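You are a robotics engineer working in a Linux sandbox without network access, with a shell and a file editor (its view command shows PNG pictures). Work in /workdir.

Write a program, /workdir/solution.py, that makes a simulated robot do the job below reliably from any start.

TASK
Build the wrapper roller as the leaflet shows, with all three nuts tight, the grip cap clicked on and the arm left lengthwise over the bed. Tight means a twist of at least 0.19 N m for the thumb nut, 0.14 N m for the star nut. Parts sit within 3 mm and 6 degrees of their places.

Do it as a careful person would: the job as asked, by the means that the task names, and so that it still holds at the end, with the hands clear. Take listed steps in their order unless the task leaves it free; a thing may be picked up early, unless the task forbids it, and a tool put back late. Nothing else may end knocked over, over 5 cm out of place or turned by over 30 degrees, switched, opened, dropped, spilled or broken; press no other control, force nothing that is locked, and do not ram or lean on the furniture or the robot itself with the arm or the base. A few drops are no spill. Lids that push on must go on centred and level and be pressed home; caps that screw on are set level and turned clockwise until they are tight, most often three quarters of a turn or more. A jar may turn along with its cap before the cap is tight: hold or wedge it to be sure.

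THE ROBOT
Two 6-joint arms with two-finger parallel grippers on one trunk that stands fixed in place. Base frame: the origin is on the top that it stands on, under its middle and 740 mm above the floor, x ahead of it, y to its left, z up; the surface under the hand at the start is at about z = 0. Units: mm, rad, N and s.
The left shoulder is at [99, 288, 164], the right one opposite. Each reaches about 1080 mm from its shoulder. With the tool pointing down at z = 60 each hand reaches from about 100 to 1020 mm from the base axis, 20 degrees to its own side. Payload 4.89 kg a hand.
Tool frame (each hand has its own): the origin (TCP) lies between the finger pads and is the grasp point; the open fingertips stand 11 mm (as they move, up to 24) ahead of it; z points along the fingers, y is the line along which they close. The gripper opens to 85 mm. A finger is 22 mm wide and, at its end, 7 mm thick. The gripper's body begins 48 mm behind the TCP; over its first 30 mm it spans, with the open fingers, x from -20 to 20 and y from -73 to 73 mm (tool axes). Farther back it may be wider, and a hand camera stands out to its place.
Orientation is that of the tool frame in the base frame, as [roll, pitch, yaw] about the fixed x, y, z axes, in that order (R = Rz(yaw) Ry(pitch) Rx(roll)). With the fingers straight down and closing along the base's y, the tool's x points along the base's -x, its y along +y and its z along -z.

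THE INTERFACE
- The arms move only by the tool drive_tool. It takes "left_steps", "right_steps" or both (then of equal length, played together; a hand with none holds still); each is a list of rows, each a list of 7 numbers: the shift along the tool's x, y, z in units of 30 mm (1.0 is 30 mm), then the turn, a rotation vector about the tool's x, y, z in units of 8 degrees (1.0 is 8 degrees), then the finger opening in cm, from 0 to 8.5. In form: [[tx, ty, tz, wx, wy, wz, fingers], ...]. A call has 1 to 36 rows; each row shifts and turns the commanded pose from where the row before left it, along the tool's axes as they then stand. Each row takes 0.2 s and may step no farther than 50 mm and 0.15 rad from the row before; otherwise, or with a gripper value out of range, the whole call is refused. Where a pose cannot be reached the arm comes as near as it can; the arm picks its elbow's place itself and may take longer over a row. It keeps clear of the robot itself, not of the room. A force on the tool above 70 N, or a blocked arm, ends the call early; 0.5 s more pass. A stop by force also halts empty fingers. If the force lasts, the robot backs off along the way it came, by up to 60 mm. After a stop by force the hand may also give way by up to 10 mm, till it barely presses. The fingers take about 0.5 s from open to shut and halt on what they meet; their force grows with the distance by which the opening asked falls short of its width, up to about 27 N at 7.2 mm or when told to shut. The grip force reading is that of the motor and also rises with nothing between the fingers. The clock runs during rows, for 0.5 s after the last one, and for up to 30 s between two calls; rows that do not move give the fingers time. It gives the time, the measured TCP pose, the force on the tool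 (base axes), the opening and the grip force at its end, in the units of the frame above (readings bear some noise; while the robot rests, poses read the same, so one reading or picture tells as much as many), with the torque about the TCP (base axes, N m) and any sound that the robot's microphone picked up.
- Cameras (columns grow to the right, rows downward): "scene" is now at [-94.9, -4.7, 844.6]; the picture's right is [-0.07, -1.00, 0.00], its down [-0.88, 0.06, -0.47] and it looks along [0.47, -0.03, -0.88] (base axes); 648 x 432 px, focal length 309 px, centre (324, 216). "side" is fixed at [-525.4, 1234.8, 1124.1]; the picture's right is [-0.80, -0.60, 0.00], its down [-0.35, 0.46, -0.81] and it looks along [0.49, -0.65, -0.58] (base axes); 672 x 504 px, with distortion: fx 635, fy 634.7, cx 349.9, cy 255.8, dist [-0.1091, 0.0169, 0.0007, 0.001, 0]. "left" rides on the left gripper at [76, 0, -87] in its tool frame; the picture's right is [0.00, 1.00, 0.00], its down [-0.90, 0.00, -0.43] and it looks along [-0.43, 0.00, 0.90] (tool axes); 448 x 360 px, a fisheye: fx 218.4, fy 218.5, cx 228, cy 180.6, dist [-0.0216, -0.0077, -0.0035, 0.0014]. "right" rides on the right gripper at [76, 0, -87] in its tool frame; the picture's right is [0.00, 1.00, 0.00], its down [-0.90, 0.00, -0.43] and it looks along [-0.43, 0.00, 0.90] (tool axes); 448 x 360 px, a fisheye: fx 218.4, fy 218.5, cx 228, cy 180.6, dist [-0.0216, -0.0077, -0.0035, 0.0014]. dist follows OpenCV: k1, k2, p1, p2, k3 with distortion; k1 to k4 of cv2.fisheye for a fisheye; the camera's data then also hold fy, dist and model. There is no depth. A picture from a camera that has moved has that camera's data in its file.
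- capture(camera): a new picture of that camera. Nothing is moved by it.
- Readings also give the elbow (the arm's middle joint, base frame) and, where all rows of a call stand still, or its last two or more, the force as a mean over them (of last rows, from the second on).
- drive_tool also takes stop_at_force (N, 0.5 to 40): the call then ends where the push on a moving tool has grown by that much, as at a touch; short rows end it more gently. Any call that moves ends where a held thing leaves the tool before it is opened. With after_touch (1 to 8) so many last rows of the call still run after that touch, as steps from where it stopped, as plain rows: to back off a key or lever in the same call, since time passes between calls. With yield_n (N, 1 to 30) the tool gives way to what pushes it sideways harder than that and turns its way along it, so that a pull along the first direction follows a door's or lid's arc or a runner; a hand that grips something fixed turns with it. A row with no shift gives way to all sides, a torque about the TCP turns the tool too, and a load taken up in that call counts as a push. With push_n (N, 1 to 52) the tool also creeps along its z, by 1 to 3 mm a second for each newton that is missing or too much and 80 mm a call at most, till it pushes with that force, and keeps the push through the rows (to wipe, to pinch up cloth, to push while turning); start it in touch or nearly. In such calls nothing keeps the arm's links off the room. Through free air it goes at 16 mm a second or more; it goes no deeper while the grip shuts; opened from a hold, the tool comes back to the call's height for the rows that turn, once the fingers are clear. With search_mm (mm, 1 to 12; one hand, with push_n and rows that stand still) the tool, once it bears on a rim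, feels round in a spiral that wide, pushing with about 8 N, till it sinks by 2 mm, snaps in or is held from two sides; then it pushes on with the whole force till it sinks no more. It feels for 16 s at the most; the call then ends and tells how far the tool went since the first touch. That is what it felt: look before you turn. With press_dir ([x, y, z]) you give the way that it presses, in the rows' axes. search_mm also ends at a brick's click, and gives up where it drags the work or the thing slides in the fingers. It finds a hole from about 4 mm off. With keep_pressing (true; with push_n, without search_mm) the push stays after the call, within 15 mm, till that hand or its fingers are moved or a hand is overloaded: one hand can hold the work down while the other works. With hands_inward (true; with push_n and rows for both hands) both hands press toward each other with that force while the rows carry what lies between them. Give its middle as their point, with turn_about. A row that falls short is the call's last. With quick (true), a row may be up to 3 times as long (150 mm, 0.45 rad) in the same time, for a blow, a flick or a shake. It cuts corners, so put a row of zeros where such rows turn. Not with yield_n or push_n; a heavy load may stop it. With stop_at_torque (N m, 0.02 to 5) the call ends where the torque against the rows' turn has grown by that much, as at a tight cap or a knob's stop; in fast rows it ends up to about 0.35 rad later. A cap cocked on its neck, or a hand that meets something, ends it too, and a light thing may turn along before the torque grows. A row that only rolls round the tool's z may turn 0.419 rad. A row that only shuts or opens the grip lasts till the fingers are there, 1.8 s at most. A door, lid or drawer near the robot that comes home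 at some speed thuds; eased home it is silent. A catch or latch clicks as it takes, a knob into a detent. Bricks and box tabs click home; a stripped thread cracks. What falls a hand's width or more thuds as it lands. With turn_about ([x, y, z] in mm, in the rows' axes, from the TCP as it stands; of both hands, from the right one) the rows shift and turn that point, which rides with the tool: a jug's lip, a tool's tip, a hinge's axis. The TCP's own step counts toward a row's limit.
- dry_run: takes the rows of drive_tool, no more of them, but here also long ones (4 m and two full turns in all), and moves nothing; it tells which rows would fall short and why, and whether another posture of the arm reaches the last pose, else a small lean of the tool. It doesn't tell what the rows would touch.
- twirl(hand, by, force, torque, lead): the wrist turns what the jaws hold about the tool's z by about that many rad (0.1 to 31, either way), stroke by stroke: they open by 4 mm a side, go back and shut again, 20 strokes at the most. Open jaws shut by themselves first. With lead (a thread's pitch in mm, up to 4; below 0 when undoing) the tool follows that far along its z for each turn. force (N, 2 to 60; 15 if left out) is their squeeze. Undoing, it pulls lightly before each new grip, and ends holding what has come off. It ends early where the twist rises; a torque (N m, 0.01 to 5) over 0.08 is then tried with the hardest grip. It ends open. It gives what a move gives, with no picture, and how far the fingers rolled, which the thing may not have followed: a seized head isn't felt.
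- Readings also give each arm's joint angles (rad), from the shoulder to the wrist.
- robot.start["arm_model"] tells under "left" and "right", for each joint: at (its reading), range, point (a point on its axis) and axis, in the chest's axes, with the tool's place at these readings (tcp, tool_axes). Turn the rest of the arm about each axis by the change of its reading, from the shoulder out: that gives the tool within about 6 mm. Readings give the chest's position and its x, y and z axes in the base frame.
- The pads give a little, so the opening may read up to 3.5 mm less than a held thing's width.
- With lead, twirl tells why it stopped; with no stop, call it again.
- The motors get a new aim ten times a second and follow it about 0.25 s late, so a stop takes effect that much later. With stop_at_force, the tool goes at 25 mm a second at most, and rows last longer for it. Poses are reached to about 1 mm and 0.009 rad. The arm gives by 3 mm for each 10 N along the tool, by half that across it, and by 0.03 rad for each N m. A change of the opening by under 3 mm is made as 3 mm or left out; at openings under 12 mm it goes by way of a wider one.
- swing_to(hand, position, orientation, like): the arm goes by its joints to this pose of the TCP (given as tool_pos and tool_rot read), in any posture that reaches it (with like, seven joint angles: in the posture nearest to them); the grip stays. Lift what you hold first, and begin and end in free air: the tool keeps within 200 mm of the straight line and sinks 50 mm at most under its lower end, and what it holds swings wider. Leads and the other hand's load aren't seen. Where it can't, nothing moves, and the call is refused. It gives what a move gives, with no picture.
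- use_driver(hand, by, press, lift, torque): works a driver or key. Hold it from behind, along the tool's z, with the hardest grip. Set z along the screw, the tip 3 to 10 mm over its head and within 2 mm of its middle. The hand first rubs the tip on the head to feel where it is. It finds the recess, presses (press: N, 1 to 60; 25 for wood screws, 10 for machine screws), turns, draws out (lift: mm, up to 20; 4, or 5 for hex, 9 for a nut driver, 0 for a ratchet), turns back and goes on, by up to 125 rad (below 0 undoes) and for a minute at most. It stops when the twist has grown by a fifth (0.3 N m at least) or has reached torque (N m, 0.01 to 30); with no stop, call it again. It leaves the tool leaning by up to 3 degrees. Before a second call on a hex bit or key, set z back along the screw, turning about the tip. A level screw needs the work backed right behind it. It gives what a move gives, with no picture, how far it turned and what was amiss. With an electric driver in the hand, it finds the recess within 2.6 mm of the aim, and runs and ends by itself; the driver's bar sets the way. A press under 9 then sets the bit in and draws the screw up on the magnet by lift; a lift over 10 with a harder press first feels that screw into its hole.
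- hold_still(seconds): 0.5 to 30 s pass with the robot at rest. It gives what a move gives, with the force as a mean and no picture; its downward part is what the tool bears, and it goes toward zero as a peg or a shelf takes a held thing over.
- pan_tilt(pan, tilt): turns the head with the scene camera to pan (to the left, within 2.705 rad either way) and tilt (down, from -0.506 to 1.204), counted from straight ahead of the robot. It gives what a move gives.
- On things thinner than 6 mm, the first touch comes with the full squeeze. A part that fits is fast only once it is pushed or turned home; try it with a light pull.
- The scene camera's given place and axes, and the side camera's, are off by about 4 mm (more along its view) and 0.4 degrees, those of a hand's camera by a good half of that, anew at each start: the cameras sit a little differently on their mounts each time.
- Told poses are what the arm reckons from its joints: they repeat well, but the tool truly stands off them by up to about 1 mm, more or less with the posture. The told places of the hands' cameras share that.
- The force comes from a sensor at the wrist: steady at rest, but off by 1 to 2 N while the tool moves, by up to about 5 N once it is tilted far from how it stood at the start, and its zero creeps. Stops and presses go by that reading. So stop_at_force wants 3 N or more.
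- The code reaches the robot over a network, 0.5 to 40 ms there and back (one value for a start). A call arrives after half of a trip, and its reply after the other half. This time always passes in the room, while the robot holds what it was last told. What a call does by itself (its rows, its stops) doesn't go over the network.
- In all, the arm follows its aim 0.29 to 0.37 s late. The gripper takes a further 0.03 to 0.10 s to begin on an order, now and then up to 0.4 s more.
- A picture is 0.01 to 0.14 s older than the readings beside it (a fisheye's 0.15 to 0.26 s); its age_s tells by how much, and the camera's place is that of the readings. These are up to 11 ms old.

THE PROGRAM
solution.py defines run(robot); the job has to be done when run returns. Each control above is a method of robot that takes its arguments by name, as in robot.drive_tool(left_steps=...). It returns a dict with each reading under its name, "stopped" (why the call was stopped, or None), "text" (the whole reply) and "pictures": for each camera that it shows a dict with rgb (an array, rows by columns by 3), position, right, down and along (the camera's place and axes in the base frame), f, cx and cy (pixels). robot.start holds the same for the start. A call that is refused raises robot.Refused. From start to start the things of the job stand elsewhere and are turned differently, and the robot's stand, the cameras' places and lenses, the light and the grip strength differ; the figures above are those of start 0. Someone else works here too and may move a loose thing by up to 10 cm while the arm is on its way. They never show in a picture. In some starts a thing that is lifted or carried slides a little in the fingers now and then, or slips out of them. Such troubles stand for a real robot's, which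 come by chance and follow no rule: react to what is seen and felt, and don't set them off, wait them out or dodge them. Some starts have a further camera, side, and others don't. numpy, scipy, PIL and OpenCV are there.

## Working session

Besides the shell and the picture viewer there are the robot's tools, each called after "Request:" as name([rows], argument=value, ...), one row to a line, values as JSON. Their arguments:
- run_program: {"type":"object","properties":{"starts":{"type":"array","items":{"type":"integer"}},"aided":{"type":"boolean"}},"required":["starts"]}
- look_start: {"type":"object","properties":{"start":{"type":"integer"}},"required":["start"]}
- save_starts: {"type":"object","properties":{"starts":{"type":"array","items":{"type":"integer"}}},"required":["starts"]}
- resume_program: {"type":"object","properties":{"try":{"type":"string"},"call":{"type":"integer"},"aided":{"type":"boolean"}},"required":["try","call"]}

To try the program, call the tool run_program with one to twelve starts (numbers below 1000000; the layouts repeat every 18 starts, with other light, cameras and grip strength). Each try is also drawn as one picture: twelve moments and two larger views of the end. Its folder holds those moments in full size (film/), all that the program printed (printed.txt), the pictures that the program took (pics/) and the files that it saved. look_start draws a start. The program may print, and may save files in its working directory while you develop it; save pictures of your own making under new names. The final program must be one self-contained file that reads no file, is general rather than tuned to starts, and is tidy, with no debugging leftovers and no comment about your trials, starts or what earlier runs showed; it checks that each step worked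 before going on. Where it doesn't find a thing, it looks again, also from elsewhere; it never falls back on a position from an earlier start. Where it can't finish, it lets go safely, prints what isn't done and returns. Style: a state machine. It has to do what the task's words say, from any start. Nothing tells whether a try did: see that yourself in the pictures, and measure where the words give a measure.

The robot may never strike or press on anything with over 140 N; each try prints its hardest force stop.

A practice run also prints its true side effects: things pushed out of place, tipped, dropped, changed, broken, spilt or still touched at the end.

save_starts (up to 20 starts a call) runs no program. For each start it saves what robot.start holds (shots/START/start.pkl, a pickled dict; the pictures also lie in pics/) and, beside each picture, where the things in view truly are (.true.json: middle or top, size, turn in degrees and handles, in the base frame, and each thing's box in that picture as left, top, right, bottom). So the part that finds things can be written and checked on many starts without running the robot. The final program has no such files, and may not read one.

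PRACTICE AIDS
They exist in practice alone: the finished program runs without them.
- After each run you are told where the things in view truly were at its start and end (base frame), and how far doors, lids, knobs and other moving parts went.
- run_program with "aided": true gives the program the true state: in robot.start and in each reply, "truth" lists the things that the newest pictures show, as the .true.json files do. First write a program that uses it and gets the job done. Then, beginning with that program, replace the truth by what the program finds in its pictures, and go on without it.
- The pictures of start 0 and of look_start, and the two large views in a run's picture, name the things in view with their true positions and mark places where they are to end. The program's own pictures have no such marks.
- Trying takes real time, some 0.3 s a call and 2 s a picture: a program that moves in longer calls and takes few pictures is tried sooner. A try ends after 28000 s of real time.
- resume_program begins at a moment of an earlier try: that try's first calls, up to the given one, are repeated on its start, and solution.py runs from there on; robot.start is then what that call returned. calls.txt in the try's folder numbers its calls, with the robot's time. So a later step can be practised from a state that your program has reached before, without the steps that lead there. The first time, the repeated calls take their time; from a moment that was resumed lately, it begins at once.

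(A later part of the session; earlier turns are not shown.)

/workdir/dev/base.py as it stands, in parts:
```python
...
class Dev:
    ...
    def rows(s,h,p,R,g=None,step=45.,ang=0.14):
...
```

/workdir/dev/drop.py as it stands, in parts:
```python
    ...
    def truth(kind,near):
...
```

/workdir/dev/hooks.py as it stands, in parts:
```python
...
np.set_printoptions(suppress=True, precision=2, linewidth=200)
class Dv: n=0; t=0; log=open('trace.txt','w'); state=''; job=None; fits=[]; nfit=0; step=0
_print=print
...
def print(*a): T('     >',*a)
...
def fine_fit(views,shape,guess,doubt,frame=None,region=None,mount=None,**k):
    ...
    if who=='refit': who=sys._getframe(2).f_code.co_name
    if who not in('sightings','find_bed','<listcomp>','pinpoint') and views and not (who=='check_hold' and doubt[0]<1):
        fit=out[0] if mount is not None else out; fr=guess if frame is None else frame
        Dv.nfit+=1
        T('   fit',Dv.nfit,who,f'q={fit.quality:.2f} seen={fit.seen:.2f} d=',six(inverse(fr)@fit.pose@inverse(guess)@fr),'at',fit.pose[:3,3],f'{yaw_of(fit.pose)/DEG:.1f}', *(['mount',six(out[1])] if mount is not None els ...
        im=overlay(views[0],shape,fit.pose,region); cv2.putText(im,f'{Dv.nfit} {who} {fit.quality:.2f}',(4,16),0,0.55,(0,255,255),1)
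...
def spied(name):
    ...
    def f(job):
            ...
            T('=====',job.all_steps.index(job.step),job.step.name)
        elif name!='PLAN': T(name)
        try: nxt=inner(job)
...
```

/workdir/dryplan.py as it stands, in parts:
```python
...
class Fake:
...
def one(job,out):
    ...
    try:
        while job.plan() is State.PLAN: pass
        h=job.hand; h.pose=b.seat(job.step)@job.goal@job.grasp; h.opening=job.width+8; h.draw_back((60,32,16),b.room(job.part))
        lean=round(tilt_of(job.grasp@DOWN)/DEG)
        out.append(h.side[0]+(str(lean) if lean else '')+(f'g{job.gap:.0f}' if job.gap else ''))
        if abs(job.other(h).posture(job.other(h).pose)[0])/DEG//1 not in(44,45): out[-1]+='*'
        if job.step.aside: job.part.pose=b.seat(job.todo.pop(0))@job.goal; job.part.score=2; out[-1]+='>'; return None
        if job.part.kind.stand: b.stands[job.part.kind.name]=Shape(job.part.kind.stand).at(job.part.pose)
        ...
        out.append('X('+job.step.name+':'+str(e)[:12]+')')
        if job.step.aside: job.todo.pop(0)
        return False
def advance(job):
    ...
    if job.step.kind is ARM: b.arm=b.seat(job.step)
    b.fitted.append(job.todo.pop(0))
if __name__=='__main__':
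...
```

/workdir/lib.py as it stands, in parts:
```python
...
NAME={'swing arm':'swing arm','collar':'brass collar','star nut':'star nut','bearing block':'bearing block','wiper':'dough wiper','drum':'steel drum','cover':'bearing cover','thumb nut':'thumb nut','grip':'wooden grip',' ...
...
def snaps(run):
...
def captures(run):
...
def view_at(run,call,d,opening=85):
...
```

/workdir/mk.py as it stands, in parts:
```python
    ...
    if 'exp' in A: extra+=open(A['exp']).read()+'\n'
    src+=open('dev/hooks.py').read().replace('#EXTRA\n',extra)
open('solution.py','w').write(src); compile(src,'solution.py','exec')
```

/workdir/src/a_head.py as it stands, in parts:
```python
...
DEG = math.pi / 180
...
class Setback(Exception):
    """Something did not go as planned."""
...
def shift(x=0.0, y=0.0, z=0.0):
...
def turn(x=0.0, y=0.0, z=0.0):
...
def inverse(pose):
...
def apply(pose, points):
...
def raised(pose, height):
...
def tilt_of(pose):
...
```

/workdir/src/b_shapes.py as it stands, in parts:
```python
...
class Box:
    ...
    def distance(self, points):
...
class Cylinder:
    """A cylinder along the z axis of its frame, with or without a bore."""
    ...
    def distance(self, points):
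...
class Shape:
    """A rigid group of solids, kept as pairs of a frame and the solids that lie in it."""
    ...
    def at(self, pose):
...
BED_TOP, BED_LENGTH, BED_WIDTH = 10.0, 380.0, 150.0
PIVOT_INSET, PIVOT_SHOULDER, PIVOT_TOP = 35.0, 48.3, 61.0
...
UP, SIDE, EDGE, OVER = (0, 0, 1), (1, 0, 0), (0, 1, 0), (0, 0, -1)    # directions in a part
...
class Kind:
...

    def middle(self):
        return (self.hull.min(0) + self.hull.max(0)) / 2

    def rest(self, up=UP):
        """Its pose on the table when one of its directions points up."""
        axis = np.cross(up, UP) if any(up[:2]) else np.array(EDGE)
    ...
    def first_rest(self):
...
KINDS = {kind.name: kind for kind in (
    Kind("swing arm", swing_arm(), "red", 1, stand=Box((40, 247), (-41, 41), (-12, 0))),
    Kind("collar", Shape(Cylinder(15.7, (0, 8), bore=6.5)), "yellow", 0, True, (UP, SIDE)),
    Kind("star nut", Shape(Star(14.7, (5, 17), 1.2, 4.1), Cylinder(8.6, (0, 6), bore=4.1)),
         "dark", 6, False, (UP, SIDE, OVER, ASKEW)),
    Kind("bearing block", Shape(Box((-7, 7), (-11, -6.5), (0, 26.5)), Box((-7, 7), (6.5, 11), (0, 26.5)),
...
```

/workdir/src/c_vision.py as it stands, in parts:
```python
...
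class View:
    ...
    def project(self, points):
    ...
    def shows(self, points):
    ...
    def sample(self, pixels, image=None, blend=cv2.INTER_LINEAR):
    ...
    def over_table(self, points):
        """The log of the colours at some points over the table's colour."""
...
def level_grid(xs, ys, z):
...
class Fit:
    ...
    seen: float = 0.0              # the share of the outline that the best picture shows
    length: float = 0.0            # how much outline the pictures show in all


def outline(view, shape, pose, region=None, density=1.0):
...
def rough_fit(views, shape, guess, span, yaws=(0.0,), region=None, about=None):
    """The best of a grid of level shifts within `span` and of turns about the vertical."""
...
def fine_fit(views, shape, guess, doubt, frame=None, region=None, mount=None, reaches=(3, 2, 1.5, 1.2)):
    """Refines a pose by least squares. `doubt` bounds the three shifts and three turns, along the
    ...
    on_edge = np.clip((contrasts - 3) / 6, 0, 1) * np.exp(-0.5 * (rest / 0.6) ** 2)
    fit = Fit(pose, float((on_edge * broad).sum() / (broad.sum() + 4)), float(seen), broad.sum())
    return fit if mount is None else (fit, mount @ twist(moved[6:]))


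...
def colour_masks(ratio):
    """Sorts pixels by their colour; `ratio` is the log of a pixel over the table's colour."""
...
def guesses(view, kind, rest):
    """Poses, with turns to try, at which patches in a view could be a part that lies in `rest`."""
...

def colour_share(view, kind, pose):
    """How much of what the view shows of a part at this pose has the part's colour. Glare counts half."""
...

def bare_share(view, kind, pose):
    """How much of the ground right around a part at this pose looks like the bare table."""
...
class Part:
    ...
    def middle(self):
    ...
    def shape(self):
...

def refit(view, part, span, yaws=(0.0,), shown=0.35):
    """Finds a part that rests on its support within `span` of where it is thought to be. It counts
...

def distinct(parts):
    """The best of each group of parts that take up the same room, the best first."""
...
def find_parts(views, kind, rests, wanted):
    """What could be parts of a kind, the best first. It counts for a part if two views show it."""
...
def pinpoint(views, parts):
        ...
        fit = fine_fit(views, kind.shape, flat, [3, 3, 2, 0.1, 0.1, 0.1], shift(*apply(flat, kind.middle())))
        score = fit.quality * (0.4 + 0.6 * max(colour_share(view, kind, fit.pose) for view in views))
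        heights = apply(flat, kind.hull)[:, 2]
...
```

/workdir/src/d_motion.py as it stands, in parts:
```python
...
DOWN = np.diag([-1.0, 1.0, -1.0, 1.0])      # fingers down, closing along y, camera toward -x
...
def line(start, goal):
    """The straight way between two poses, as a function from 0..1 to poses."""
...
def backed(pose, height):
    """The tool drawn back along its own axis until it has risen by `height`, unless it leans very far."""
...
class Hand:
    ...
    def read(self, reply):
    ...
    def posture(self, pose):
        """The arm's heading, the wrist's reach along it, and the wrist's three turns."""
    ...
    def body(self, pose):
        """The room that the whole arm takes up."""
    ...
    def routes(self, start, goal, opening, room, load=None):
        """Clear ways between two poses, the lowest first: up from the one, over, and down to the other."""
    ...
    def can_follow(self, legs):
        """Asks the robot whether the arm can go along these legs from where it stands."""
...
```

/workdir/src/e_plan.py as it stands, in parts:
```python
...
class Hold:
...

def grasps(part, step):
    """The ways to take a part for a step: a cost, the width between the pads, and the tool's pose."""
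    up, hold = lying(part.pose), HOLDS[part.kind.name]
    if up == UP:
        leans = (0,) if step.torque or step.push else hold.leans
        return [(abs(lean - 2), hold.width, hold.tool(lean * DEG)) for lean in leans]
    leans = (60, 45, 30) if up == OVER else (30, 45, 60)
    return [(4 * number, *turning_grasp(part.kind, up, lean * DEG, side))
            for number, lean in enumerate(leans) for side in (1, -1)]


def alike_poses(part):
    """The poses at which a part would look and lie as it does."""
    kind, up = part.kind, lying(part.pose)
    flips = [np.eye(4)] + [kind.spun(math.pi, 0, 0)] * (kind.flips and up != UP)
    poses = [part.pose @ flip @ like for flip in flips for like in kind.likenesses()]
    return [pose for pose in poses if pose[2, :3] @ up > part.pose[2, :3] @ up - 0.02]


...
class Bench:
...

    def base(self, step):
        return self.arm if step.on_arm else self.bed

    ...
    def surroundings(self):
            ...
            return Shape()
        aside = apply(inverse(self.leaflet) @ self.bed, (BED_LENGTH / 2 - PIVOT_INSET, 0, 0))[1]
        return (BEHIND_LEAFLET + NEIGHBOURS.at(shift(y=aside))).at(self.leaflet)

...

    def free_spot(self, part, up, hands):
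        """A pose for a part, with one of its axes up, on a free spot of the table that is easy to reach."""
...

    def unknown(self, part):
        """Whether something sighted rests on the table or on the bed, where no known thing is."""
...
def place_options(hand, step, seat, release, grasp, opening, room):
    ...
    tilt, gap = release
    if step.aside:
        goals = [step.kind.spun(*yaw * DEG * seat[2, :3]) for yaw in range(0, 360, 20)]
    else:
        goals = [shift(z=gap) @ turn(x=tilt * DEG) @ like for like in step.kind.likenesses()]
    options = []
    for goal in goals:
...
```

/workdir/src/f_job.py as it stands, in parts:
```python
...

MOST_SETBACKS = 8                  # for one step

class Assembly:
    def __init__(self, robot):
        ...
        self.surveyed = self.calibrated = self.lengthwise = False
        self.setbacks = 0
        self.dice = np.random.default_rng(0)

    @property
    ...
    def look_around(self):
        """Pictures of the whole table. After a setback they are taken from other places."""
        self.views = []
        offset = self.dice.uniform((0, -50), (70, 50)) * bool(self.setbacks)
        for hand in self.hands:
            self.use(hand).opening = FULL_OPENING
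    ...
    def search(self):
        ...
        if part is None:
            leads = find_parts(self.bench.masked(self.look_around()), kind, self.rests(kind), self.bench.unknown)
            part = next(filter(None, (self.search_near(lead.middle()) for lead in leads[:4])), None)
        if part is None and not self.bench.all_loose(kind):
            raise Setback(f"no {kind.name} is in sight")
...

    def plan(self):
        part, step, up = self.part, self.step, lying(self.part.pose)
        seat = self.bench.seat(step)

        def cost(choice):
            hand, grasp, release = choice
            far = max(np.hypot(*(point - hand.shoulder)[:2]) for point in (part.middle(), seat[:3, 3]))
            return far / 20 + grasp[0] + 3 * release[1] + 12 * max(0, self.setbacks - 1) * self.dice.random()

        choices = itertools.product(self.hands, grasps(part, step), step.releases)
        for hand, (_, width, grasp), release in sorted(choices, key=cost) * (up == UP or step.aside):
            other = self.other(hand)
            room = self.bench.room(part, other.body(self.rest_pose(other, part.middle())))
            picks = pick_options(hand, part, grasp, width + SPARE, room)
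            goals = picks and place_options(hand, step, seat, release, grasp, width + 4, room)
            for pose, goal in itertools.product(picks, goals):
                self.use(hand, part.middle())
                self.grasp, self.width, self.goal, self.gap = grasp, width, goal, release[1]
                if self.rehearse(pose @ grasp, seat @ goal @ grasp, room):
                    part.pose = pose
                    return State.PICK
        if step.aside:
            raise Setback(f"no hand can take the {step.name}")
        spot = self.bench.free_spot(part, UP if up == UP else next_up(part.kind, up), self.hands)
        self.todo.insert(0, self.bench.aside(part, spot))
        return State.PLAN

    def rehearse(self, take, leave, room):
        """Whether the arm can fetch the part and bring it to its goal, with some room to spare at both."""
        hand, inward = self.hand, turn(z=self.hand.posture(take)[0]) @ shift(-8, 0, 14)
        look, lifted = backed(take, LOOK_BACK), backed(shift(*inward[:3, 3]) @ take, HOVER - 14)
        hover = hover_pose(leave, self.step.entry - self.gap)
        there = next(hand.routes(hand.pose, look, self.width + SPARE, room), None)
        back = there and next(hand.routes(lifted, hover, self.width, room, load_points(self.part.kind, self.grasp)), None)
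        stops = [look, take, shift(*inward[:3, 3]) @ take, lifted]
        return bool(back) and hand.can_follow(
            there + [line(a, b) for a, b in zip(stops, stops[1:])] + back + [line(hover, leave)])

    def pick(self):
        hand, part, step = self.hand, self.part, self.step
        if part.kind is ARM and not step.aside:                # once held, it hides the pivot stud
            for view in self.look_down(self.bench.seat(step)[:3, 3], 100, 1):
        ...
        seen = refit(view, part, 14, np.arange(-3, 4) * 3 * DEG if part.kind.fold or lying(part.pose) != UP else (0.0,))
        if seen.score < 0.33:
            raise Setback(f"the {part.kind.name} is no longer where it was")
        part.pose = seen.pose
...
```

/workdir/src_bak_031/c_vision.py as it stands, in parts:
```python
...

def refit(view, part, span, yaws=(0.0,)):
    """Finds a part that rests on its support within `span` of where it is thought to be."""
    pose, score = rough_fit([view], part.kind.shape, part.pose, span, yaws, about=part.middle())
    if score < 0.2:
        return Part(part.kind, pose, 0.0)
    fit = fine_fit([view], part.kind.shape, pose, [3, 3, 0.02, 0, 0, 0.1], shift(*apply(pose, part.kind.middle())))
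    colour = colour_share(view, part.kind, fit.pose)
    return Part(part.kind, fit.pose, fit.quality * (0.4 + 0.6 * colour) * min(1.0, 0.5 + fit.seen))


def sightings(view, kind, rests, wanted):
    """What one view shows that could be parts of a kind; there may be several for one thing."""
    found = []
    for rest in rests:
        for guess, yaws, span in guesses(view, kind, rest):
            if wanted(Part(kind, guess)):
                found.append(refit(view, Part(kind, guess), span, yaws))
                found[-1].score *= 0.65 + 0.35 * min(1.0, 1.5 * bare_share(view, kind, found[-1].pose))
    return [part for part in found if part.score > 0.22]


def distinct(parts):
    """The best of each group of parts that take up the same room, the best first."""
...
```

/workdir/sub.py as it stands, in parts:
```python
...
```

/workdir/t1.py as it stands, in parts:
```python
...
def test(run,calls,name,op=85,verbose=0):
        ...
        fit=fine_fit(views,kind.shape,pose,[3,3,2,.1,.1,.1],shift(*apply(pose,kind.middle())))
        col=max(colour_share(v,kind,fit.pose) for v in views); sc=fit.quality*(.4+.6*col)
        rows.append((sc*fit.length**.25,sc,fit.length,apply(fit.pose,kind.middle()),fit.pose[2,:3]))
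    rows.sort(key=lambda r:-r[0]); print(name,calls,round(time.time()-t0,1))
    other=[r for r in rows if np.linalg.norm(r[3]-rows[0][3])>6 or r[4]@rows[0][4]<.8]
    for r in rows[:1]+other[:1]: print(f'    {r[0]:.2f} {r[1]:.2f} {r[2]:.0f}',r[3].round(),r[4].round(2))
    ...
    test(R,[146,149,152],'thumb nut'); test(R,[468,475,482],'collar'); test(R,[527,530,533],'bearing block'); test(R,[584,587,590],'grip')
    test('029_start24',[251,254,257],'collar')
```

View /workdir/v/a.png

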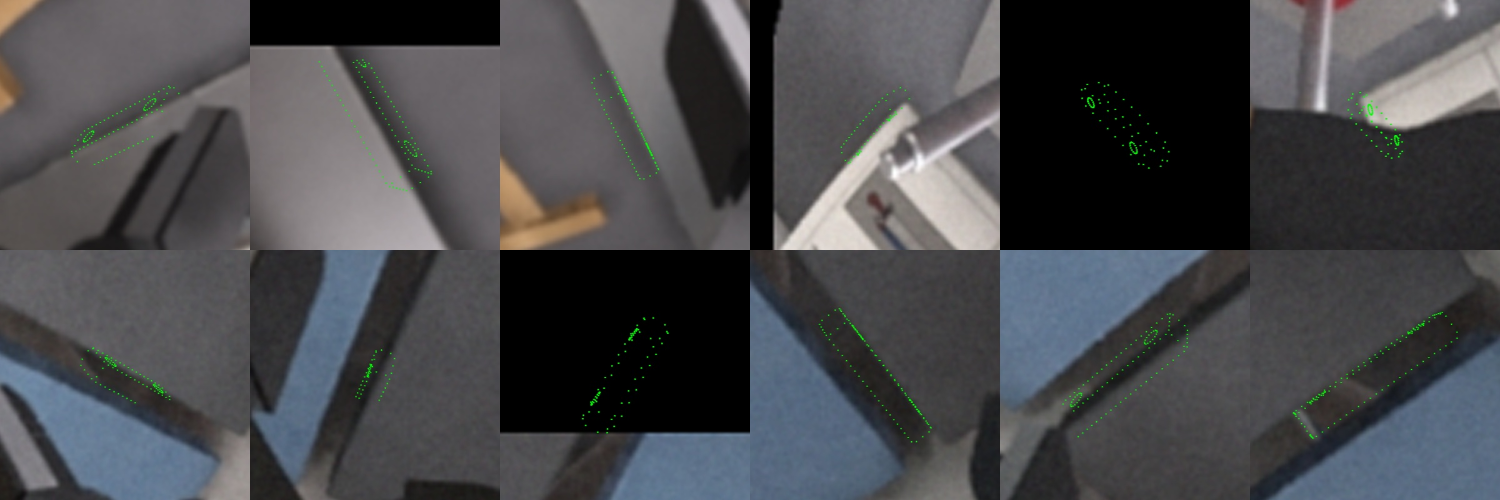

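```bash
cd /workdir && cat > /tmp/e.py <<'EOF'
exec(open('sub.py').read())
sub('src/c_vision.py','''    length: float = 0.0            # how much outline the pictures show in all
''','''    length: float = 0.0            # how much outline the pictures show in all
    weakest: float = 0.0           # the quality of those edges that face the way in which it is worst
''','''    fit = Fit(pose, float((on_edge * broad).sum() / (broad.sum() + 4)), float(seen), broad.sum())
''','''    facing = rows[:, :2] / (np.linalg.norm(rows[:, :2], axis=1, keepdims=True) + 1e-9)
    shares = (facing @ [np.cos(np.arange(12) * 15 * DEG), np.sin(np.arange(12) * 15 * DEG)]) ** 2 * broad[:, None]
    fit = Fit(pose, float((on_edge * broad).sum() / (broad.sum() + 4)), float(seen), broad.sum(),
              (on_edge @ shares / (shares.sum(0) + 2)).min())
''')
EOF
python3 /tmp/e.py && cat > leads.py <<'EOF'
# offline: sightings of dull parts in the first survey, labelled true or false
from t1 import *
import re
def one(run):
    S=snaps(run); d=[d for d in S if d['job'].get('calibrated')][0]; _,b=bench_at(run,d['n']); b.feet=Shape(*[Cylinder(66,(0,120),(60,y)) for y in(420,-420)])
    T=truth(int(run.split('start')[1])); views=b.masked([view_at(run,c,d) for c in captures(run)[:12]]); loose=list(b.loose); out=[]
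    for name in('cover','star nut','thumb nut','drum'):
        kind=KINDS[name]; b.loose=[p for p in loose if p.kind is not kind]; true=np.array([t['centre'][:2] for t in T if t['name']==NAME[name]])
        rests=[kind.first_rest()]+[raised(kind.rest(up),h) for up in kind.ups for h in(0,10) if (up!=UP or h or kind.stand)]
        for iv,v in enumerate(views):
            for ir,rest in enumerate(rests):
                for guess,yaws,span in guesses(v,kind,rest):
                    part=Part(kind,guess)
                    if not b.unknown(part): continue
                    pose,sc=rough_fit([v],kind.shape,guess,span,yaws,about=part.middle())
                    if sc<.12: continue
                    f=fine_fit([v],kind.shape,pose,[3,3,.02,0,0,.1],shift(*apply(pose,kind.middle()))); m=apply(f.pose,kind.middle()); ds=np.linalg.norm(true-m[:2],axis=1)
                    out.append((run,name,iv,ir,int(ds.argmin()),ds.min(),sc,f.quality,f.weakest,f.seen,colour_share(v,kind,f.pose),bare_share(v,kind,f.pose),*m[:2]))
    return out
if __name__=='__main__':
    pickle.dump([r for run in sys.argv[2:] for r in one(run)],open(sys.argv[1],'wb'))
EOF
time (python3 leads.py /tmp/l1.pkl 034_start42 032_start29 032_start40 029_start19 029_start20 029_start24 & python3 leads.py /tmp/l2.pkl 034_start32 034_start33 032_start38 029_start21 029_start23; wait)
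cat > /tmp/t.py <<'EOF'
import pickle,numpy as np
np.set_printoptions(suppress=True,precision=2,linewidth=200)
R=pickle.load(open('/tmp/l1.pkl','rb'))+pickle.load(open('/tmp/l2.pkl','rb'))
for name in('cover','star nut','thumb nut','drum'):
    for lab,sel in(('true',lambda r:r[5]<5 and r[3]==0),('false up',lambda r:r[5]>40 and r[3]==0),('false',lambda r:r[5]>40 and r[3]>0)):
        A=np.array([r[6:12] for r in R if r[1]==name and sel(r) and r[7]>.3])
        if len(A): print(name.ljust(9),lab.ljust(8),len(A),*[f'{n}{np.percentile(A[:,i],[5,50,95])}' for i,n in enumerate(('rough','q','weak','seen','col','bare')) if n!='seen'])
for r in R:
    if r[0]=='034_start42' and r[1]=='cover' and r[5]<20 and r[3]==0: print(r[2:5],np.array(r[5:]))
EOF
python3 /tmp/t.py
```

```text
cover     true     197 rough[0.32 0.41 0.48] q[0.63 0.78 0.88] weak[0.58 0.73 0.85] col[0.22 1.   1.  ] bare[0.46 1.   1.  ]
cover     false up 458 rough[0.13 0.21 0.33] q[0.31 0.41 0.58] weak[0.09 0.29 0.45] col[0.   0.54 1.  ] bare[0.12 0.6  1.  ]
cover     false    636 rough[0.16 0.32 0.6 ] q[0.32 0.46 0.73] weak[0.06 0.27 0.46] col[0.   0.57 1.  ] bare[0.1  0.71 1.  ]
star nut  true     135 rough[0.31 0.38 0.45] q[0.6  0.74 0.83] weak[0.5  0.67 0.8 ] col[0.51 1.   1.  ] bare[0.92 1.   1.  ]
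star nut  false up 311 rough[0.13 0.17 0.28] q[0.31 0.39 0.57] weak[0.24 0.34 0.51] col[0.1  0.64 1.  ] bare[0.18 0.53 1.  ]
star nut  false    1686 rough[0.14 0.28 0.59] q[0.32 0.45 0.72] weak[0.06 0.29 0.47] col[0.08 0.6  1.  ] bare[0.17 0.66 1.  ]
thumb nut true     277 rough[0.21 0.51 0.63] q[0.67 0.76 0.84] weak[0.64 0.73 0.81] col[1. 1. 1.] bare[0.93 1.   1.  ]
thumb nut false up 233 rough[0.12 0.16 0.25] q[0.31 0.42 0.57] weak[0.23 0.36 0.5 ] col[0.11 0.88 1.  ] bare[0.15 0.49 1.  ]
thumb nut false    1528 rough[0.13 0.24 0.43] q[0.32 0.45 0.63] weak[0.09 0.31 0.48] col[0.09 0.99 1.  ] bare[0.18 0.61 1.  ]
drum      true     54 rough[0.32 0.4  0.5 ] q[0.54 0.63 0.72] weak[0.5  0.61 0.71] col[0.98 1.   1.  ] bare[0.61 0.87 0.95]
drum      false up 189 rough[0.17 0.26 0.4 ] q[0.31 0.41 0.61] weak[0.04 0.21 0.45] col[0.31 0.99 1.  ] bare[0.01 0.84 1.  ]
drum      false    361 rough[0.17 0.26 0.4 ] q[0.31 0.41 0.61] weak[0.04 0.22 0.46] col[0.29 0.99 1.  ] bare[0.02 0.8  1.  ]
(0, 0, 0) [  1.14   0.42   0.65   0.62   1.     1.     1.   418.45 302.05]
(0, 0, 0) [  1.13   0.43   0.65   0.62   1.     1.     1.   418.43 302.05]
(1, 0, 1) [  1.64   0.3    0.61   0.59   1.     0.15   1.   584.34 390.06]
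(1, 0, 0) [  0.71   0.36   0.74   0.62   1.     1.     1.   418.71 301.04]
(2, 0, 0) [  1.41   0.4    0.7    0.67   1.     1.     1.   419.17 300.22]
(2, 0, 0) [  1.34   0.41   0.71   0.67   1.     1.     1.   419.12 300.26]
(4, 0, 0) [  1.01   0.35   0.63   0.62   1.     0.32   1.   418.22 300.01]
(4, 0, 0) [  0.99   0.36   0.63   0.62   1.     0.31   1.   418.21 300.03]
(5, 0, 0) [  1.57   0.42   0.75   0.73   1.     0.92   1.   416.46 300.71]
real	3m45.483s
user	6m49.591s
sys	0m1.358s
```

```bash
cd /workdir && cat > /tmp/t.py <<'EOF'
import pickle,numpy as np
R=pickle.load(open('/tmp/l1.pkl','rb'))+pickle.load(open('/tmp/l2.pkl','rb'))
def ev(f,name,rests,rough=.2):
    tr=[];fa=[]
    for run in sorted({r[0] for r in R}):
        S=[(f(r)*min(1,r[9]/.7)*(.65+.35*min(1,1.5*r[11])),r) for r in R if r[0]==run and r[1]==name and r[3]<rests and r[6]>rough]
        S=sorted([s for s in S if s[0]>.22],key=lambda s:-s[0]); kept=[]; n={'cover':2,'thumb nut':2}.get(name,1); t=[0]*n; fl=[0]
        for s,r in S:
            if any(np.hypot(r[12]-k[12],r[13]-k[13])<25 for k in kept): continue
            kept.append(r); o=[s2 for s2,r2 in S if r2[2]!=r[2] and np.hypot(r[12]-r2[12],r[13]-r2[13])<10]
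            sc=.7*s+.3*(max(o) if o else .3)
            if r[5]<12: t[r[4]]=max(t[r[4]],sc)
            elif r[5]>90: fl.append(sc)
        tr+=t; fa.append(max(fl))
    return ' '.join(f'{x:.2f}' for x in sorted(tr)[:4])+' | '+' '.join(f'{x:.2f}' for x in sorted(fa)[::-1][:4])
for name in('cover','star nut','thumb nut','drum'):
    for lab,f in(('old',lambda r:r[7]*(.4+.6*r[10])),('weak',lambda r:r[8]*(.4+.6*r[10])),('weak.75',lambda r:r[8]*(.75+.25*r[10]))):
        print(name.ljust(9),lab.ljust(8),ev(f,name,1),'  ALL',ev(f,name,99))
EOF
python3 /tmp/t.py
```

```text
cover     old      0.30 0.47 0.49 0.71 | 0.53 0.45 0.44 0.42   ALL 0.30 0.47 0.51 0.71 | 0.60 0.58 0.58 0.58
cover     weak     0.29 0.44 0.48 0.69 | 0.43 0.40 0.37 0.34   ALL 0.29 0.44 0.48 0.69 | 0.49 0.44 0.40 0.40
cover     weak.75  0.42 0.62 0.62 0.70 | 0.44 0.43 0.43 0.36   ALL 0.42 0.62 0.62 0.70 | 0.52 0.45 0.43 0.43
star nut  old      0.72 0.73 0.75 0.75 | 0.45 0.43 0.42 0.39   ALL 0.72 0.73 0.75 0.75 | 0.68 0.66 0.63 0.63
star nut  weak     0.64 0.67 0.69 0.69 | 0.42 0.39 0.37 0.35   ALL 0.64 0.67 0.69 0.69 | 0.48 0.46 0.43 0.43
star nut  weak.75  0.64 0.67 0.69 0.69 | 0.49 0.44 0.43 0.42   ALL 0.64 0.67 0.69 0.69 | 0.49 0.47 0.47 0.47
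thumb nut old      0.78 0.78 0.78 0.78 | 0.51 0.47 0.40 0.40   ALL 0.78 0.78 0.78 0.78 | 0.62 0.61 0.59 0.57
thumb nut weak     0.75 0.75 0.75 0.76 | 0.44 0.42 0.38 0.37   ALL 0.75 0.75 0.75 0.76 | 0.50 0.49 0.47 0.46
thumb nut weak.75  0.75 0.75 0.75 0.76 | 0.48 0.42 0.40 0.40   ALL 0.75 0.75 0.75 0.76 | 0.53 0.50 0.50 0.48
drum      old      0.57 0.59 0.59 0.62 | 0.51 0.50 0.47 0.46   ALL 0.58 0.59 0.66 0.67 | 0.51 0.50 0.50 0.47
drum      weak     0.52 0.54 0.56 0.60 | 0.45 0.43 0.41 0.38   ALL 0.52 0.54 0.60 0.62 | 0.45 0.43 0.41 0.38
drum      weak.75  0.52 0.54 0.56 0.60 | 0.45 0.43 0.41 0.38   ALL 0.52 0.55 0.60 0.62 | 0.45 0.43 0.41 0.38
```

```bash
cd /workdir && cat > /tmp/e.py <<'EOF'
exec(open('sub.py').read())
between('src/c_vision.py','def colour_share(','def bare_share(','''def colour_match(view, kind, pose):
    """From 0.4 to 1, by how much of a part at this pose has its colour. Glare, and the grey sheen
    of a dark part, count half."""
    low, high = kind.hull.min(0), kind.hull.max(0)
    inner = low + (high - low) * np.random.default_rng(0).random((600, 3))
    inner = apply(pose, inner[kind.shape.distance(inner) < -1.2])
    inner = inner[view.shows(inner)]
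    if not len(inner):
        return 0.4
    masks = colour_masks(view.over_table(inner))
    shiny = (view.sample(view.project(inner)[None])[0].min(1) > 220) | masks["grey"] & (kind.colour == "dark")
    return 0.4 + 0.6 * float(np.maximum(masks[kind.colour], 0.5 * shiny).mean())


''')
between('src/c_vision.py','def refit(','def distinct(','''def refit(view, part, span, yaws=(0.0,)):
    """Fits a part that rests on its support within `span` of where it is thought to be."""
    pose, score = rough_fit([view], part.kind.shape, part.pose, span, yaws, about=part.middle())
    if score < 0.2:
        return Fit(pose, 0.0)
    return fine_fit([view], part.kind.shape, pose, [3, 3, 0.02, 0, 0, 0.1], shift(*apply(pose, part.kind.middle())))


def sightings(view, kind, rests, wanted):
    """What one view shows that could be parts of a kind; there may be several for one thing."""
    found = []
    for rest in rests:
        for guess, yaws, span in guesses(view, kind, rest):
            fit = refit(view, Part(kind, guess), span, yaws) if wanted(Part(kind, guess)) else None
            if fit and fit.weakest > 0.22:
                alone = 0.65 + 0.35 * min(1.0, 1.5 * bare_share(view, kind, fit.pose))
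                score = fit.weakest * colour_match(view, kind, fit.pose) * min(1.0, fit.seen / 0.7) * alone
                found.append(Part(kind, fit.pose, score))
    return [part for part in found if part.score > 0.22]


''')
sub('src/c_vision.py','score = fit.quality * (0.4 + 0.6 * max(colour_share(view, kind, fit.pose) for view in views))','score = fit.weakest * max(colour_match(view, kind, fit.pose) for view in views)')
sub('src/f_job.py','''        if seen.score < 0.33:
''','''        if seen.quality * colour_match(view, part.kind, seen.pose) * min(1.0, seen.seen / 0.35) < 0.33:
''','''        """Pictures of the whole table. After a setback they are taken from other places."""
        self.views = []
        offset = self.dice.uniform((0, -50), (70, 50)) * bool(self.setbacks)
''','''        """Pictures of the whole table, each time from other places."""
        self.views = []
        offset = np.minimum(next(self.survey_offsets), 70 if self.bench.leaflet is None else np.inf)
''','''        self.dice = np.random.default_rng(0)
''','''        self.survey_offsets = itertools.cycle([(0, 0), (130, 40), (50, -70), (-90, 60), (180, -30)])
        self.dice = np.random.default_rng(0)
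''','''            leads = find_parts(self.bench.masked(self.look_around()), kind, self.rests(kind), self.bench.unknown)
            part = next(filter(None, (self.search_near(lead.middle()) for lead in leads[:4])), None)
''','''            rests = self.rests(kind) if self.setbacks else [kind.first_rest()]
            leads = find_parts(self.bench.masked(self.look_around()), kind, rests, self.bench.unknown)
            part = next(filter(None, (self.search_near(lead.middle()) for lead in leads[:5])), None)
''','''        if step.aside:
            raise Setback(f"no hand can take the {step.name}")
''','''        if step.aside:
            self.bench.loose.remove(part)
            self.lost_at = part.middle()
            raise Setback(f"no hand can take the {step.name}")
''')
between('src/f_job.py','    def rehearse(','    def pick(','''    def rehearse(self, take, leave, room):
        """Whether the arm can fetch the part and bring it to its goal; at first with room to spare."""
        hand, load = self.hand, load_points(self.part.kind, self.grasp)
        lifted = shift(*apply(turn(z=hand.posture(take)[0]), (0 if self.setbacks else -8, 0, 14))) @ take
        stops = [backed(take, LOOK_BACK), take, lifted, backed(lifted, HOVER - 14)]
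        hover = hover_pose(leave, self.step.entry - self.gap)
        for there in itertools.islice(hand.routes(hand.pose, stops[0], self.width + SPARE, room), 3):
            fetch = there + [line(a, b) for a, b in zip(stops, stops[1:])]
            if hand.can_follow(fetch):
                backs = itertools.islice(hand.routes(stops[-1], hover, self.width, room, load), 6)
                return any(hand.can_follow(fetch + back + [line(hover, leave)]) for back in backs)
        return False

''')
sub('src/e_plan.py','''        leans = (0,) if step.torque or step.push else hold.leans
''','''        leans = (0,) if step.torque or step.push else hold.leans + (45, -45, 55, -55) * step.aside
''')
sub('dev/hooks.py',"'sightings','find_bed'","'sightings','find_mount','find_bed'")
sub('dev/hooks.py',"if who not in('sightings','find_mount','find_bed','<listcomp>','pinpoint') and views","if (who not in('sightings','find_mount','find_bed','<listcomp>','pinpoint') or mount is not None) and views","f'q={fit.quality:.2f} seen","f'q={fit.quality:.2f} w={fit.weakest:.2f} seen")
sub('t1.py',"col=max(colour_share(v,kind,fit.pose) for v in views); sc=fit.quality*(.4+.6*col)","col=max(colour_match(v,kind,fit.pose) for v in views); sc=fit.weakest*col")
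sub('t1.py',"    test('029_start24',[251,254,257],'collar')","""    test('029_start24',[251,254,257],'collar'); test('032_start42',[123,126,129],'swing arm')
    c=captures('034_start42')
    for n in (351,369,434,451): test('034_start42',[x for x in c if x<=n][-3:],'cover')""")
sub('t1.py',"    other=[r for r in rows","    if not rows: return\n    other=[r for r in rows")
EOF
python3 /tmp/e.py && python3 t1.py
```

```text
cap [345, 348] 0.6
    2.82 0.91 94 [239. 393.   6.] [0.01 0.02 1.  ]
    2.52 0.75 125 [239. 393.   6.] [ 0.01  0.02 -1.  ]
cap [389, 392] 0.6
    2.86 0.92 93 [239. 393.   7.] [0.03 0.02 1.  ]
    2.51 0.75 126 [239. 393.   7.] [-0.02  0.02 -1.  ]
cap [429] 0.1
cap [412] 0.0
star nut [188, 191, 194] 3.9
    2.97 0.76 232 [ 266. -312.    8.] [ 0.03 -0.08 -1.  ]
    2.06 0.58 156 [ 265. -310.    6.] [-0.01 -0.07  1.  ]
star nut [220, 223, 226] 2.8
    2.78 0.75 186 [ 203. -147.    9.] [-0.01  0.01  1.  ]
    1.82 0.44 289 [ 203. -146.   10.] [-0.07  0.07 -1.  ]
star nut [269, 272, 275] 5.2
    2.69 0.73 186 [ 203. -147.    8.] [ 0.03 -0.01  1.  ]
    1.88 0.46 289 [ 204. -146.    9.] [-0.1   0.05 -0.99]
thumb nut [146, 149, 152] 4.8
    2.91 0.75 223 [ 227. -240.    6.] [-0.07 -0.07  1.  ]
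    2.25 0.58 228 [ 224. -241.    8.] [ 0.56 -0.    0.83]
collar [468, 475, 482] 0.8
    2.89 0.76 208 [190. 295.   4.] [0.05 0.02 1.  ]
    0.96 0.25 202 [182. 305.  15.] [ 0.99 -0.    0.14]
bearing block [527, 530, 533] 1.8
    2.79 0.64 364 [228.  97.   8.] [ 1.   -0.03  0.05]
    2.07 0.48 350 [227.  98.  16.] [0.04 1.   0.08]
grip [584, 587, 590] 0.8
    3.11 0.70 385 [433. 436.  15.] [ 1.    0.   -0.01]
collar [251, 254, 257] 0.3
swing arm [123, 126, 129] 3.3
    3.74 0.53 2576 [277.  -9.  60.] [-0.01  0.06  1.  ]
cover [345, 348, 351] 1.4
    0.51 0.13 229 [ 60. 341.   8.] [ 1.   -0.02  0.02]
cover [363, 366, 369] 1.2
    1.12 0.27 282 [346. -56.  16.] [ 0.99 -0.01 -0.13]
    1.03 0.32 104 [ 508. -253.    8.] [ 0.98 -0.    0.19]
cover [428, 431, 434] 1.2
    0.78 0.17 401 [ 179. -626.    3.] [0.14 0.   0.99]
    0.77 0.17 425 [ 191. -635.    9.] [ 0.99  0.07 -0.13]
cover [445, 448, 451] 0.7
```

```bash
cd /workdir && python3 mk.py snap=034_start32:168:FIND
```

```text
runs/034_start32 FIND 168 step [3]
```

Request:
resume_program(try="034_start32", call=170)

```text
start 32: the program ran to its end; ended at 968 s after 373 calls; force stops 0; side effects: none; picture: runs/036_start32/film.png
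truly, at the start (base frame, mm): roller bed middle [302.0, -53.0, 30.0], turned -92.0 degrees; swing arm middle [133.0, -94.0, 61.0], turned -83.0 degrees; brass collar middle [141.0, 105.0, 4.0], turned -96.0 degrees; brass collar middle [98.0, 213.0, 4.0], turned -130.0 degrees; brass collar middle [331.0, 420.0, 4.0], turned -94.0 degrees; bearing block middle [35.0, 125.0, 13.0], turned -119.0 degrees; bearing cover middle [247.0, 374.0, 5.0], turned 103.0 degrees; bearing block middle [293.0, 187.0, 13.0], turned -143.0 degrees; bearing cover middle [358.0, 277.0, 5.0], turned -54.0 degrees; dough wiper middle [283.0, -462.0, 13.0], turned -32.0 degrees; steel drum middle [429.0, -410.0, 27.0], turned 19.0 degrees; wooden grip middle [474.0, 334.0, 38.0], turned 61.0 degrees; thumb nut middle [230.0, -363.0, 8.0], turned -100.0 degrees; thumb nut middle [172.0, -324.0, 8.0], turned -135.0 degrees; star nut middle [150.0, -508.0, 9.0], turned 90.0 degrees; grip cap middle [22.0, 262.0, 8.0], turned -123.0 degrees
truly, at the end (base frame, mm): roller bed middle [302.0, -53.0, 30.0], turned -92.0 degrees; swing arm middle [307.0, -45.0, 68.0], turned -91.0 degrees; brass collar middle [307.0, 102.0, 14.0], turned -23.0 degrees; brass collar middle [307.0, 102.0, 44.0], turned -131.0 degrees; brass collar middle [331.0, 420.0, 4.0], turned -94.0 degrees; bearing block middle [307.0, 49.0, 34.0], turned -91.0 degrees; bearing cover middle [303.0, -137.0, 53.0], turned 89.0 degrees; bearing block middle [303.0, -136.0, 34.0], turned -91.0 degrees; bearing cover middle [307.0, 49.0, 53.0], turned -91.0 degrees; dough wiper middle [336.0, -45.0, 45.0], turned 89.0 degrees; steel drum middle [305.0, -44.0, 30.0], turned 179.0 degrees; wooden grip middle [474.0, 334.0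, 38.0], turned 61.0 degrees; thumb nut middle [230.0, -363.0, 8.0], turned -100.0 degrees; thumb nut middle [471.0, -259.0, 12.0], turned -70.0 degrees; star nut middle [307.0, 102.0, 57.0], turned 118.0 degrees; grip cap middle [22.0, 262.0, 8.0], turned -123.0 degrees
calls 541 time 967.6 todo 6
```

```bash
cd /workdir && python3 summ.py 036; grep "PLAN" runs/036*/trace.txt | cut -c1-175; grep -c " dry " runs/036*/trace.txt
```

```text
## 036_start32 calls 541 time 967.6 todo 6
   s4 249 454 !! Setback no hand can take the bearing block
   s4 263 483 pinpoint 3 12 ('bearing block', array([ 34.41, 125.17, 13.25]), array([-0., -0., 1.]))
   s4 263 483 !! Setback no hand can take the bearing block
   s4 275 503 pinpoint 3 12 ('bearing block', array([ 34.41, 125.78, 13.25]), array([ 0., -0., 1.]))
   s4 275 503 !! Setback no hand can take the bearing block
   s4 287 523 pinpoint 3 12 ('bearing block', array([ 35.06, 125.54, 13.25]), array([-0., 0., 1.]))
   s10 426 759 r drive 7 [473.3, -257.5, 46.7] w 0.0 row 7: the held thing left the tool [cmd=meas] 
   s10 426 759 !! Setback something has slipped out of the right hand
   s10 438 777 pinpoint 3 12 ('thumb nut', array([ 454.97, -217.55, 7.5 ]), array([ 0., 0., -1.]))
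   s10 455 810 !! Setback no hand can take the thumb nut
   s10 467 827 pinpoint 3 12 ('thumb nut', array([ 470.3 , -258.82, 12.8 ]), array([ 1., -0., -0.]))
   s10 467 827 !! Setback no hand can take the thumb nut
   s10 479 849 pinpoint 3 12 ('thumb nut', array([ 471.27, -259.47, 12.8 ]), array([1., 0., 0.]))
   s10 479 849 !! Setback no hand can take the thumb nut
   s10 491 871 pinpoint 3 12 ('thumb nut', array([ 470.87, -258.65, 12.8 ]), array([1., 0., 0.]))
   s10 491 871 !! Setback no hand can take the thumb nut
   s10 503 894 pinpoint 3 12 ('thumb nut', array([ 470.51, -258.23, 12.8 ]), array([ 1., -0., -0.]))
   s10 503 894 !! Setback no hand can take the thumb nut
   s10 515 915 pinpoint 3 12 ('thumb nut', array([ 470.41, -258.29, 12.8 ]), array([ 1., -0., -0.]))
   s10 515 915 !! Setback no hand can take the thumb nut
   s10 527 938 pinpoint 3 12 ('thumb nut', array([ 470.88, -258.73, 12.8 ]), array([1., 0., 0.]))
   s10 527 938 !! Setback no hand can take the thumb nut
   s10 539 960 pinpoint 3 12 ('thumb nut', array([ 470.76, -258.97, 12.8 ]), array([ 1., -0., -0.]))
   s10 539 960 !! Setback no hand can take the thumb nut
   s10 539 960 > Not done: inner thumb nut, outer thumb nut, handle collar, grip, grip cap, swing arm along the bed
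   taps {'3': 5} low s5:check_#21=0.40
177     0 PLAN right part [ 148.75 -507.91    0.  ] grasp [ 5.8  0.  30.5  0.  35.   0. ] pick [-83.1  230.93  32.8  -12.96  19.19] goal [ -0.   0.   0.   0.   0. -60.] cpu 1.
195   300 PLAN right part [ 470. -255.    0.] grasp [ 0.    0.   28.43  0.    0.    0.  ] pick [  4.29 421.09  -0.     0.    55.72] goal [  0.   0.   0.   0.   0. 180.] cpu 0.
249   454      > PLAN: no hand can take the bearing block
263   483      > PLAN: no hand can take the bearing block
275   503      > PLAN: no hand can take the bearing block
289   523 PLAN left part [ 35.06 125.54  -0.  ] grasp [ -0.    -8.68  43.72  25.07 -25.07  87.44] pick [-92.88 236.65 -14.97  28.62  60.83] goal [0. 0. 0. 0. 0. 0.] cpu 0.1
308   554 PLAN left part [291.94 184.47   0.  ] grasp [  0.     8.68  43.72 -25.07  25.07  87.44] pick [-31.   446.8   30.06  11.52 -19.04] goal [0. 0. 0. 0. 0. 0.] cpu 0.2
329   592 PLAN right part [ 282.87 -462.8    -0.  ] grasp [ 2.54  0.   34.32  0.   15.    0.  ] pick [-43.11 255.7   14.71  -2.95  11.09] goal [  0.   0.   0.   0.   0. 180.] 
349   622 PLAN right part [ 429.61 -410.18   27.3 ] grasp [ 0.    0.   16.57  0.    0.    0.  ] pick [-19.72 344.5   -0.    -0.   -51.23] goal [  0.     0.    18.     0.   -54
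371   664 PLAN left part [357.57 275.02   0.  ] grasp [ 0.    0.   19.46  0.    0.    0.  ] pick [ -2.08 302.52   0.     0.   -51.52] goal [0. 0. 0. 0. 0. 0.] cpu 0.2
392   696 PLAN right part [248.   374.16   0.  ] grasp [ 0.    0.   19.46  0.    0.    0.  ] pick [ 67.25 805.11   0.     0.    35.6 ] goal [  0.   0.   0.   0.   0. 180.] cpu
415   738 PLAN right part [ 172.15 -324.96   -0.  ] grasp [ 4.19  0.   31.17  0.   25.    0.  ] pick [ 10.35 214.89  20.99 -13.91  32.07] goal [ -0.   0.   0.   0.   0. -40.] 
440   777 PLAN right part [ 454.97 -217.55   15.  ] grasp [ 15.11   0.    -8.23 155.88   0.    90.  ] pick [-19.03 433.    44.11  45.87 -36.52] goal [  -0.     -2.57   14.55 -
455   810      > PLAN: no hand can take the thumb nut
467   827      > PLAN: no hand can take the thumb nut
479   849      > PLAN: no hand can take the thumb nut
491   871      > PLAN: no hand can take the thumb nut
503   894      > PLAN: no hand can take the thumb nut
515   915      > PLAN: no hand can take the thumb nut
527   938      > PLAN: no hand can take the thumb nut
539   960      > PLAN: no hand can take the thumb nut
7
```

```bash
cd /workdir && cat > /tmp/e.py <<'EOF'
exec(open('sub.py').read())
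between('src/e_plan.py','def grasps(','def alike_poses(','''def grasps(part, step):
    """The ways to take a part for a step: a cost, the width between the pads, and the tool's pose."""
    kind, up = part.kind, lying(part.pose)
    if lying(step.seat) != up:
        leans = (60, 45, 30) if up == OVER else (30, 45, 60)
        return [(4 * number, *turning_grasp(kind, up, lean * DEG, side))
                for number, lean in enumerate(leans) for side in (1, -1)]
    rest = kind.rest(up)
    holds = [(np.eye(4), HOLDS[kind.name])] * (up == UP)
    if step.aside and not kind.stand and (up != UP or kind.fold == 2):
        size, middle = np.ptp(apply(rest, kind.hull), axis=0), apply(rest, kind.middle())
        holds += [(inverse(rest), Hold(width, max(1.8, middle[2] - 8), spot=middle[:2], across=across * DEG))
                  for width, across in ((size[1], 0), (size[0], 90)) if width < 40]
    return [(abs(lean - 2), hold.width, frame @ hold.tool(lean * DEG)) for frame, hold in holds
            for lean in ((0,) if step.torque or step.push else hold.leans + (50, -50) * step.aside)]


''')
between('src/e_plan.py','    def free_spot(','    def unknown(','''    def free_spots(self, part, up):
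        """A few poses for a part, with one of its axes up, on spots of the table that are easy to
        reach and that leave room for a leaning hand."""
        spots = level_grid(np.arange(150, 600, 15), self.middle()[1] + np.arange(-495, 500, 15), 0).reshape(-1, 3)
        things, rest = self.things(part), part.kind.rest(up)
        free = things.distance(spots + (0, 0, 15)) - np.ptp(part.kind.hull, axis=0)[:2].max() / 2
        overhead = np.min([things.distance(spots + (0, 0, z)) - 0.7 * z for z in (100, 200)], axis=0)
        merit = (3 * np.minimum(free, 30) + np.minimum(free, 75) + np.minimum(overhead, 70)
                 - 0.7 * np.maximum(abs(self.feet.distance(spots) - 350), 70))
        spot = part.middle()
        for _ in range(3):
            merit = merit - 200 * (np.linalg.norm(spots - spot, axis=1) < 80)
            spot = spots[(merit - 0.05 * np.linalg.norm(spots - part.middle(), axis=1)).argmax()]
            yield shift(*(spot - apply(rest, part.kind.middle()))[:2]) @ rest

''')
sub('src/e_plan.py','''        aside = apply(inverse(self.leaflet) @ self.bed, (BED_LENGTH / 2 - PIVOT_INSET, 0, 0))[1]
''','''        aside = apply(inverse(self.leaflet), self.middle())[1]
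''','''    def base(self, step):
''','''    def middle(self):
        return apply(self.bed, (BED_LENGTH / 2 - PIVOT_INSET, 0, 0))

    def base(self, step):
''')
between('src/f_job.py','    def plan(self):','    def rehearse(','''    def plan(self):
        """A part that has tumbled, or that no grasp takes to its seat, is first put down elsewhere."""
        part, up = self.part, lying(self.part.pose)
        if up == UP and self.choose_grasp(self.step):
            return State.PICK
        self.detours += 1
        for new in ((up,) if up == UP else (next_up(part.kind, up), up)) * (self.detours <= MOST_DETOURS):
            for spot in self.bench.free_spots(part, new):
                step = self.bench.aside(part, spot)
                if self.choose_grasp(step):
                    self.todo.insert(0, step)
                    return State.PICK
        self.bench.loose.remove(part)
        self.lost_at = part.middle()
        raise Setback(f"no hand can take the {self.step.name}")

    def choose_grasp(self, step):
        """Chooses a hand, a grasp and a goal for a step. Returns whether there is any."""
        part, seat = self.part, self.bench.seat(step)

        def cost(choice):
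            hand, grasp, release = choice
            far = max(np.hypot(*(point - hand.shoulder)[:2]) for point in (part.middle(), seat[:3, 3]))
            return far / 20 + grasp[0] + 3 * release[1] + 12 * max(0, self.setbacks - 1) * self.dice.random()

        choices = itertools.product(self.hands, grasps(part, step), step.releases)
        for hand, (_, width, grasp), release in sorted(choices, key=cost):
            other = self.other(hand)
            room = self.bench.room(part, other.body(self.rest_pose(other, part.middle())))
            picks = pick_options(hand, part, grasp, width + SPARE, room)
            goals = picks and place_options(hand, step, seat, release, grasp, width + 4, room)
            for pose, goal in itertools.product(picks, goals):
                self.use(hand, part.middle())
                self.grasp, self.width, self.goal, self.gap = grasp, width, goal, release[1]
                if self.rehearse(pose @ grasp, seat @ goal @ grasp, step.entry - self.gap, room):
                    part.pose = pose
                    return True
        return False

''')
sub('src/f_job.py','def rehearse(self, take, leave, room):','def rehearse(self, take, leave, entry, room):','hover = hover_pose(leave, self.step.entry - self.gap)','hover = hover_pose(leave, entry)',
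'MOST_SETBACKS = 8                  # for one step','MOST_SETBACKS, MOST_DETOURS = 8, 14            # for one step',
'''        self.setbacks = 0
        self.survey''','''        self.setbacks = self.detours = 0
        self.survey''','''        self.setbacks = 0
        return State.FIND''','''        self.setbacks = self.detours = 0
        return State.FIND''')
sub('dev/hooks.py',"elif name!='PLAN': T(name)","elif name!='PLAN': T(name,f'wall {time.time()-Dv.t0:.0f} cpu {time.process_time():.0f}')","class Dv: n=0;","class Dv: t0=time.time(); n=0;")
sub('dryplan.py','''        while job.plan() is State.PLAN: pass
''','''        job.plan()
''','''        if job.step.aside: job.todo.pop(0)
''','''        b.loose.append(job.part); job.lost_at=None
''',"lean=round(tilt_of(job.grasp@DOWN)/DEG)","lean=round(tilt_of(job.part.pose@job.grasp@DOWN)/DEG)","out[-1]+='>'","out[-1]+='>'+str(job.part.middle()[:2].round().astype(int)).replace(' ',',').replace('[,','[').replace(',,',',')")
sub('dryplan.py',"    b.fitted.append(job.todo.pop(0))","    b.fitted.append(job.todo.pop(0)); job.detours=0")
EOF
python3 /tmp/e.py && cat > /tmp/t.py <<'EOF'
import sys; sys.path.insert(0,'/workdir')
from off import *
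S=snaps('036_start32')
for n in (249,455):
    d=[d for d in S if d['state']=='PLAN' and d['n']<=n and not d['aside']][-1]
    job=Assembly(Fake(14)); b=job.bench; steps=list(job.todo); P=lambda t:Part(KINDS[t[0]],t[1],t[2])
    b.bed,b.arm,b.leaflet=d['bed'],d['arm'],d['leaflet']; b.loose=[P(t) for t in d['loose']]
    b.stands={k:Shape(KINDS[k].stand).at(v) for k,v in d.get('stands',{}).items()}
    b.fitted=[steps[i] for i in d['fitted']]; job.todo=[steps[i] for i in d['todo']]; job.surveyed=job.calibrated=True
    for h in job.hands: h.pose=h.rest(45*DEG)
    out=[]; t0=time.time()
    while one(job,out) is None: pass
    print(n,out,round(time.time()-t0))
EOF
python3 /tmp/t.py
```

```text
249 ['l>[165,186]', 'l32'] 1
455 ['r>[375,-549]', 'r30>[465,-549]', 'r'] 1
```

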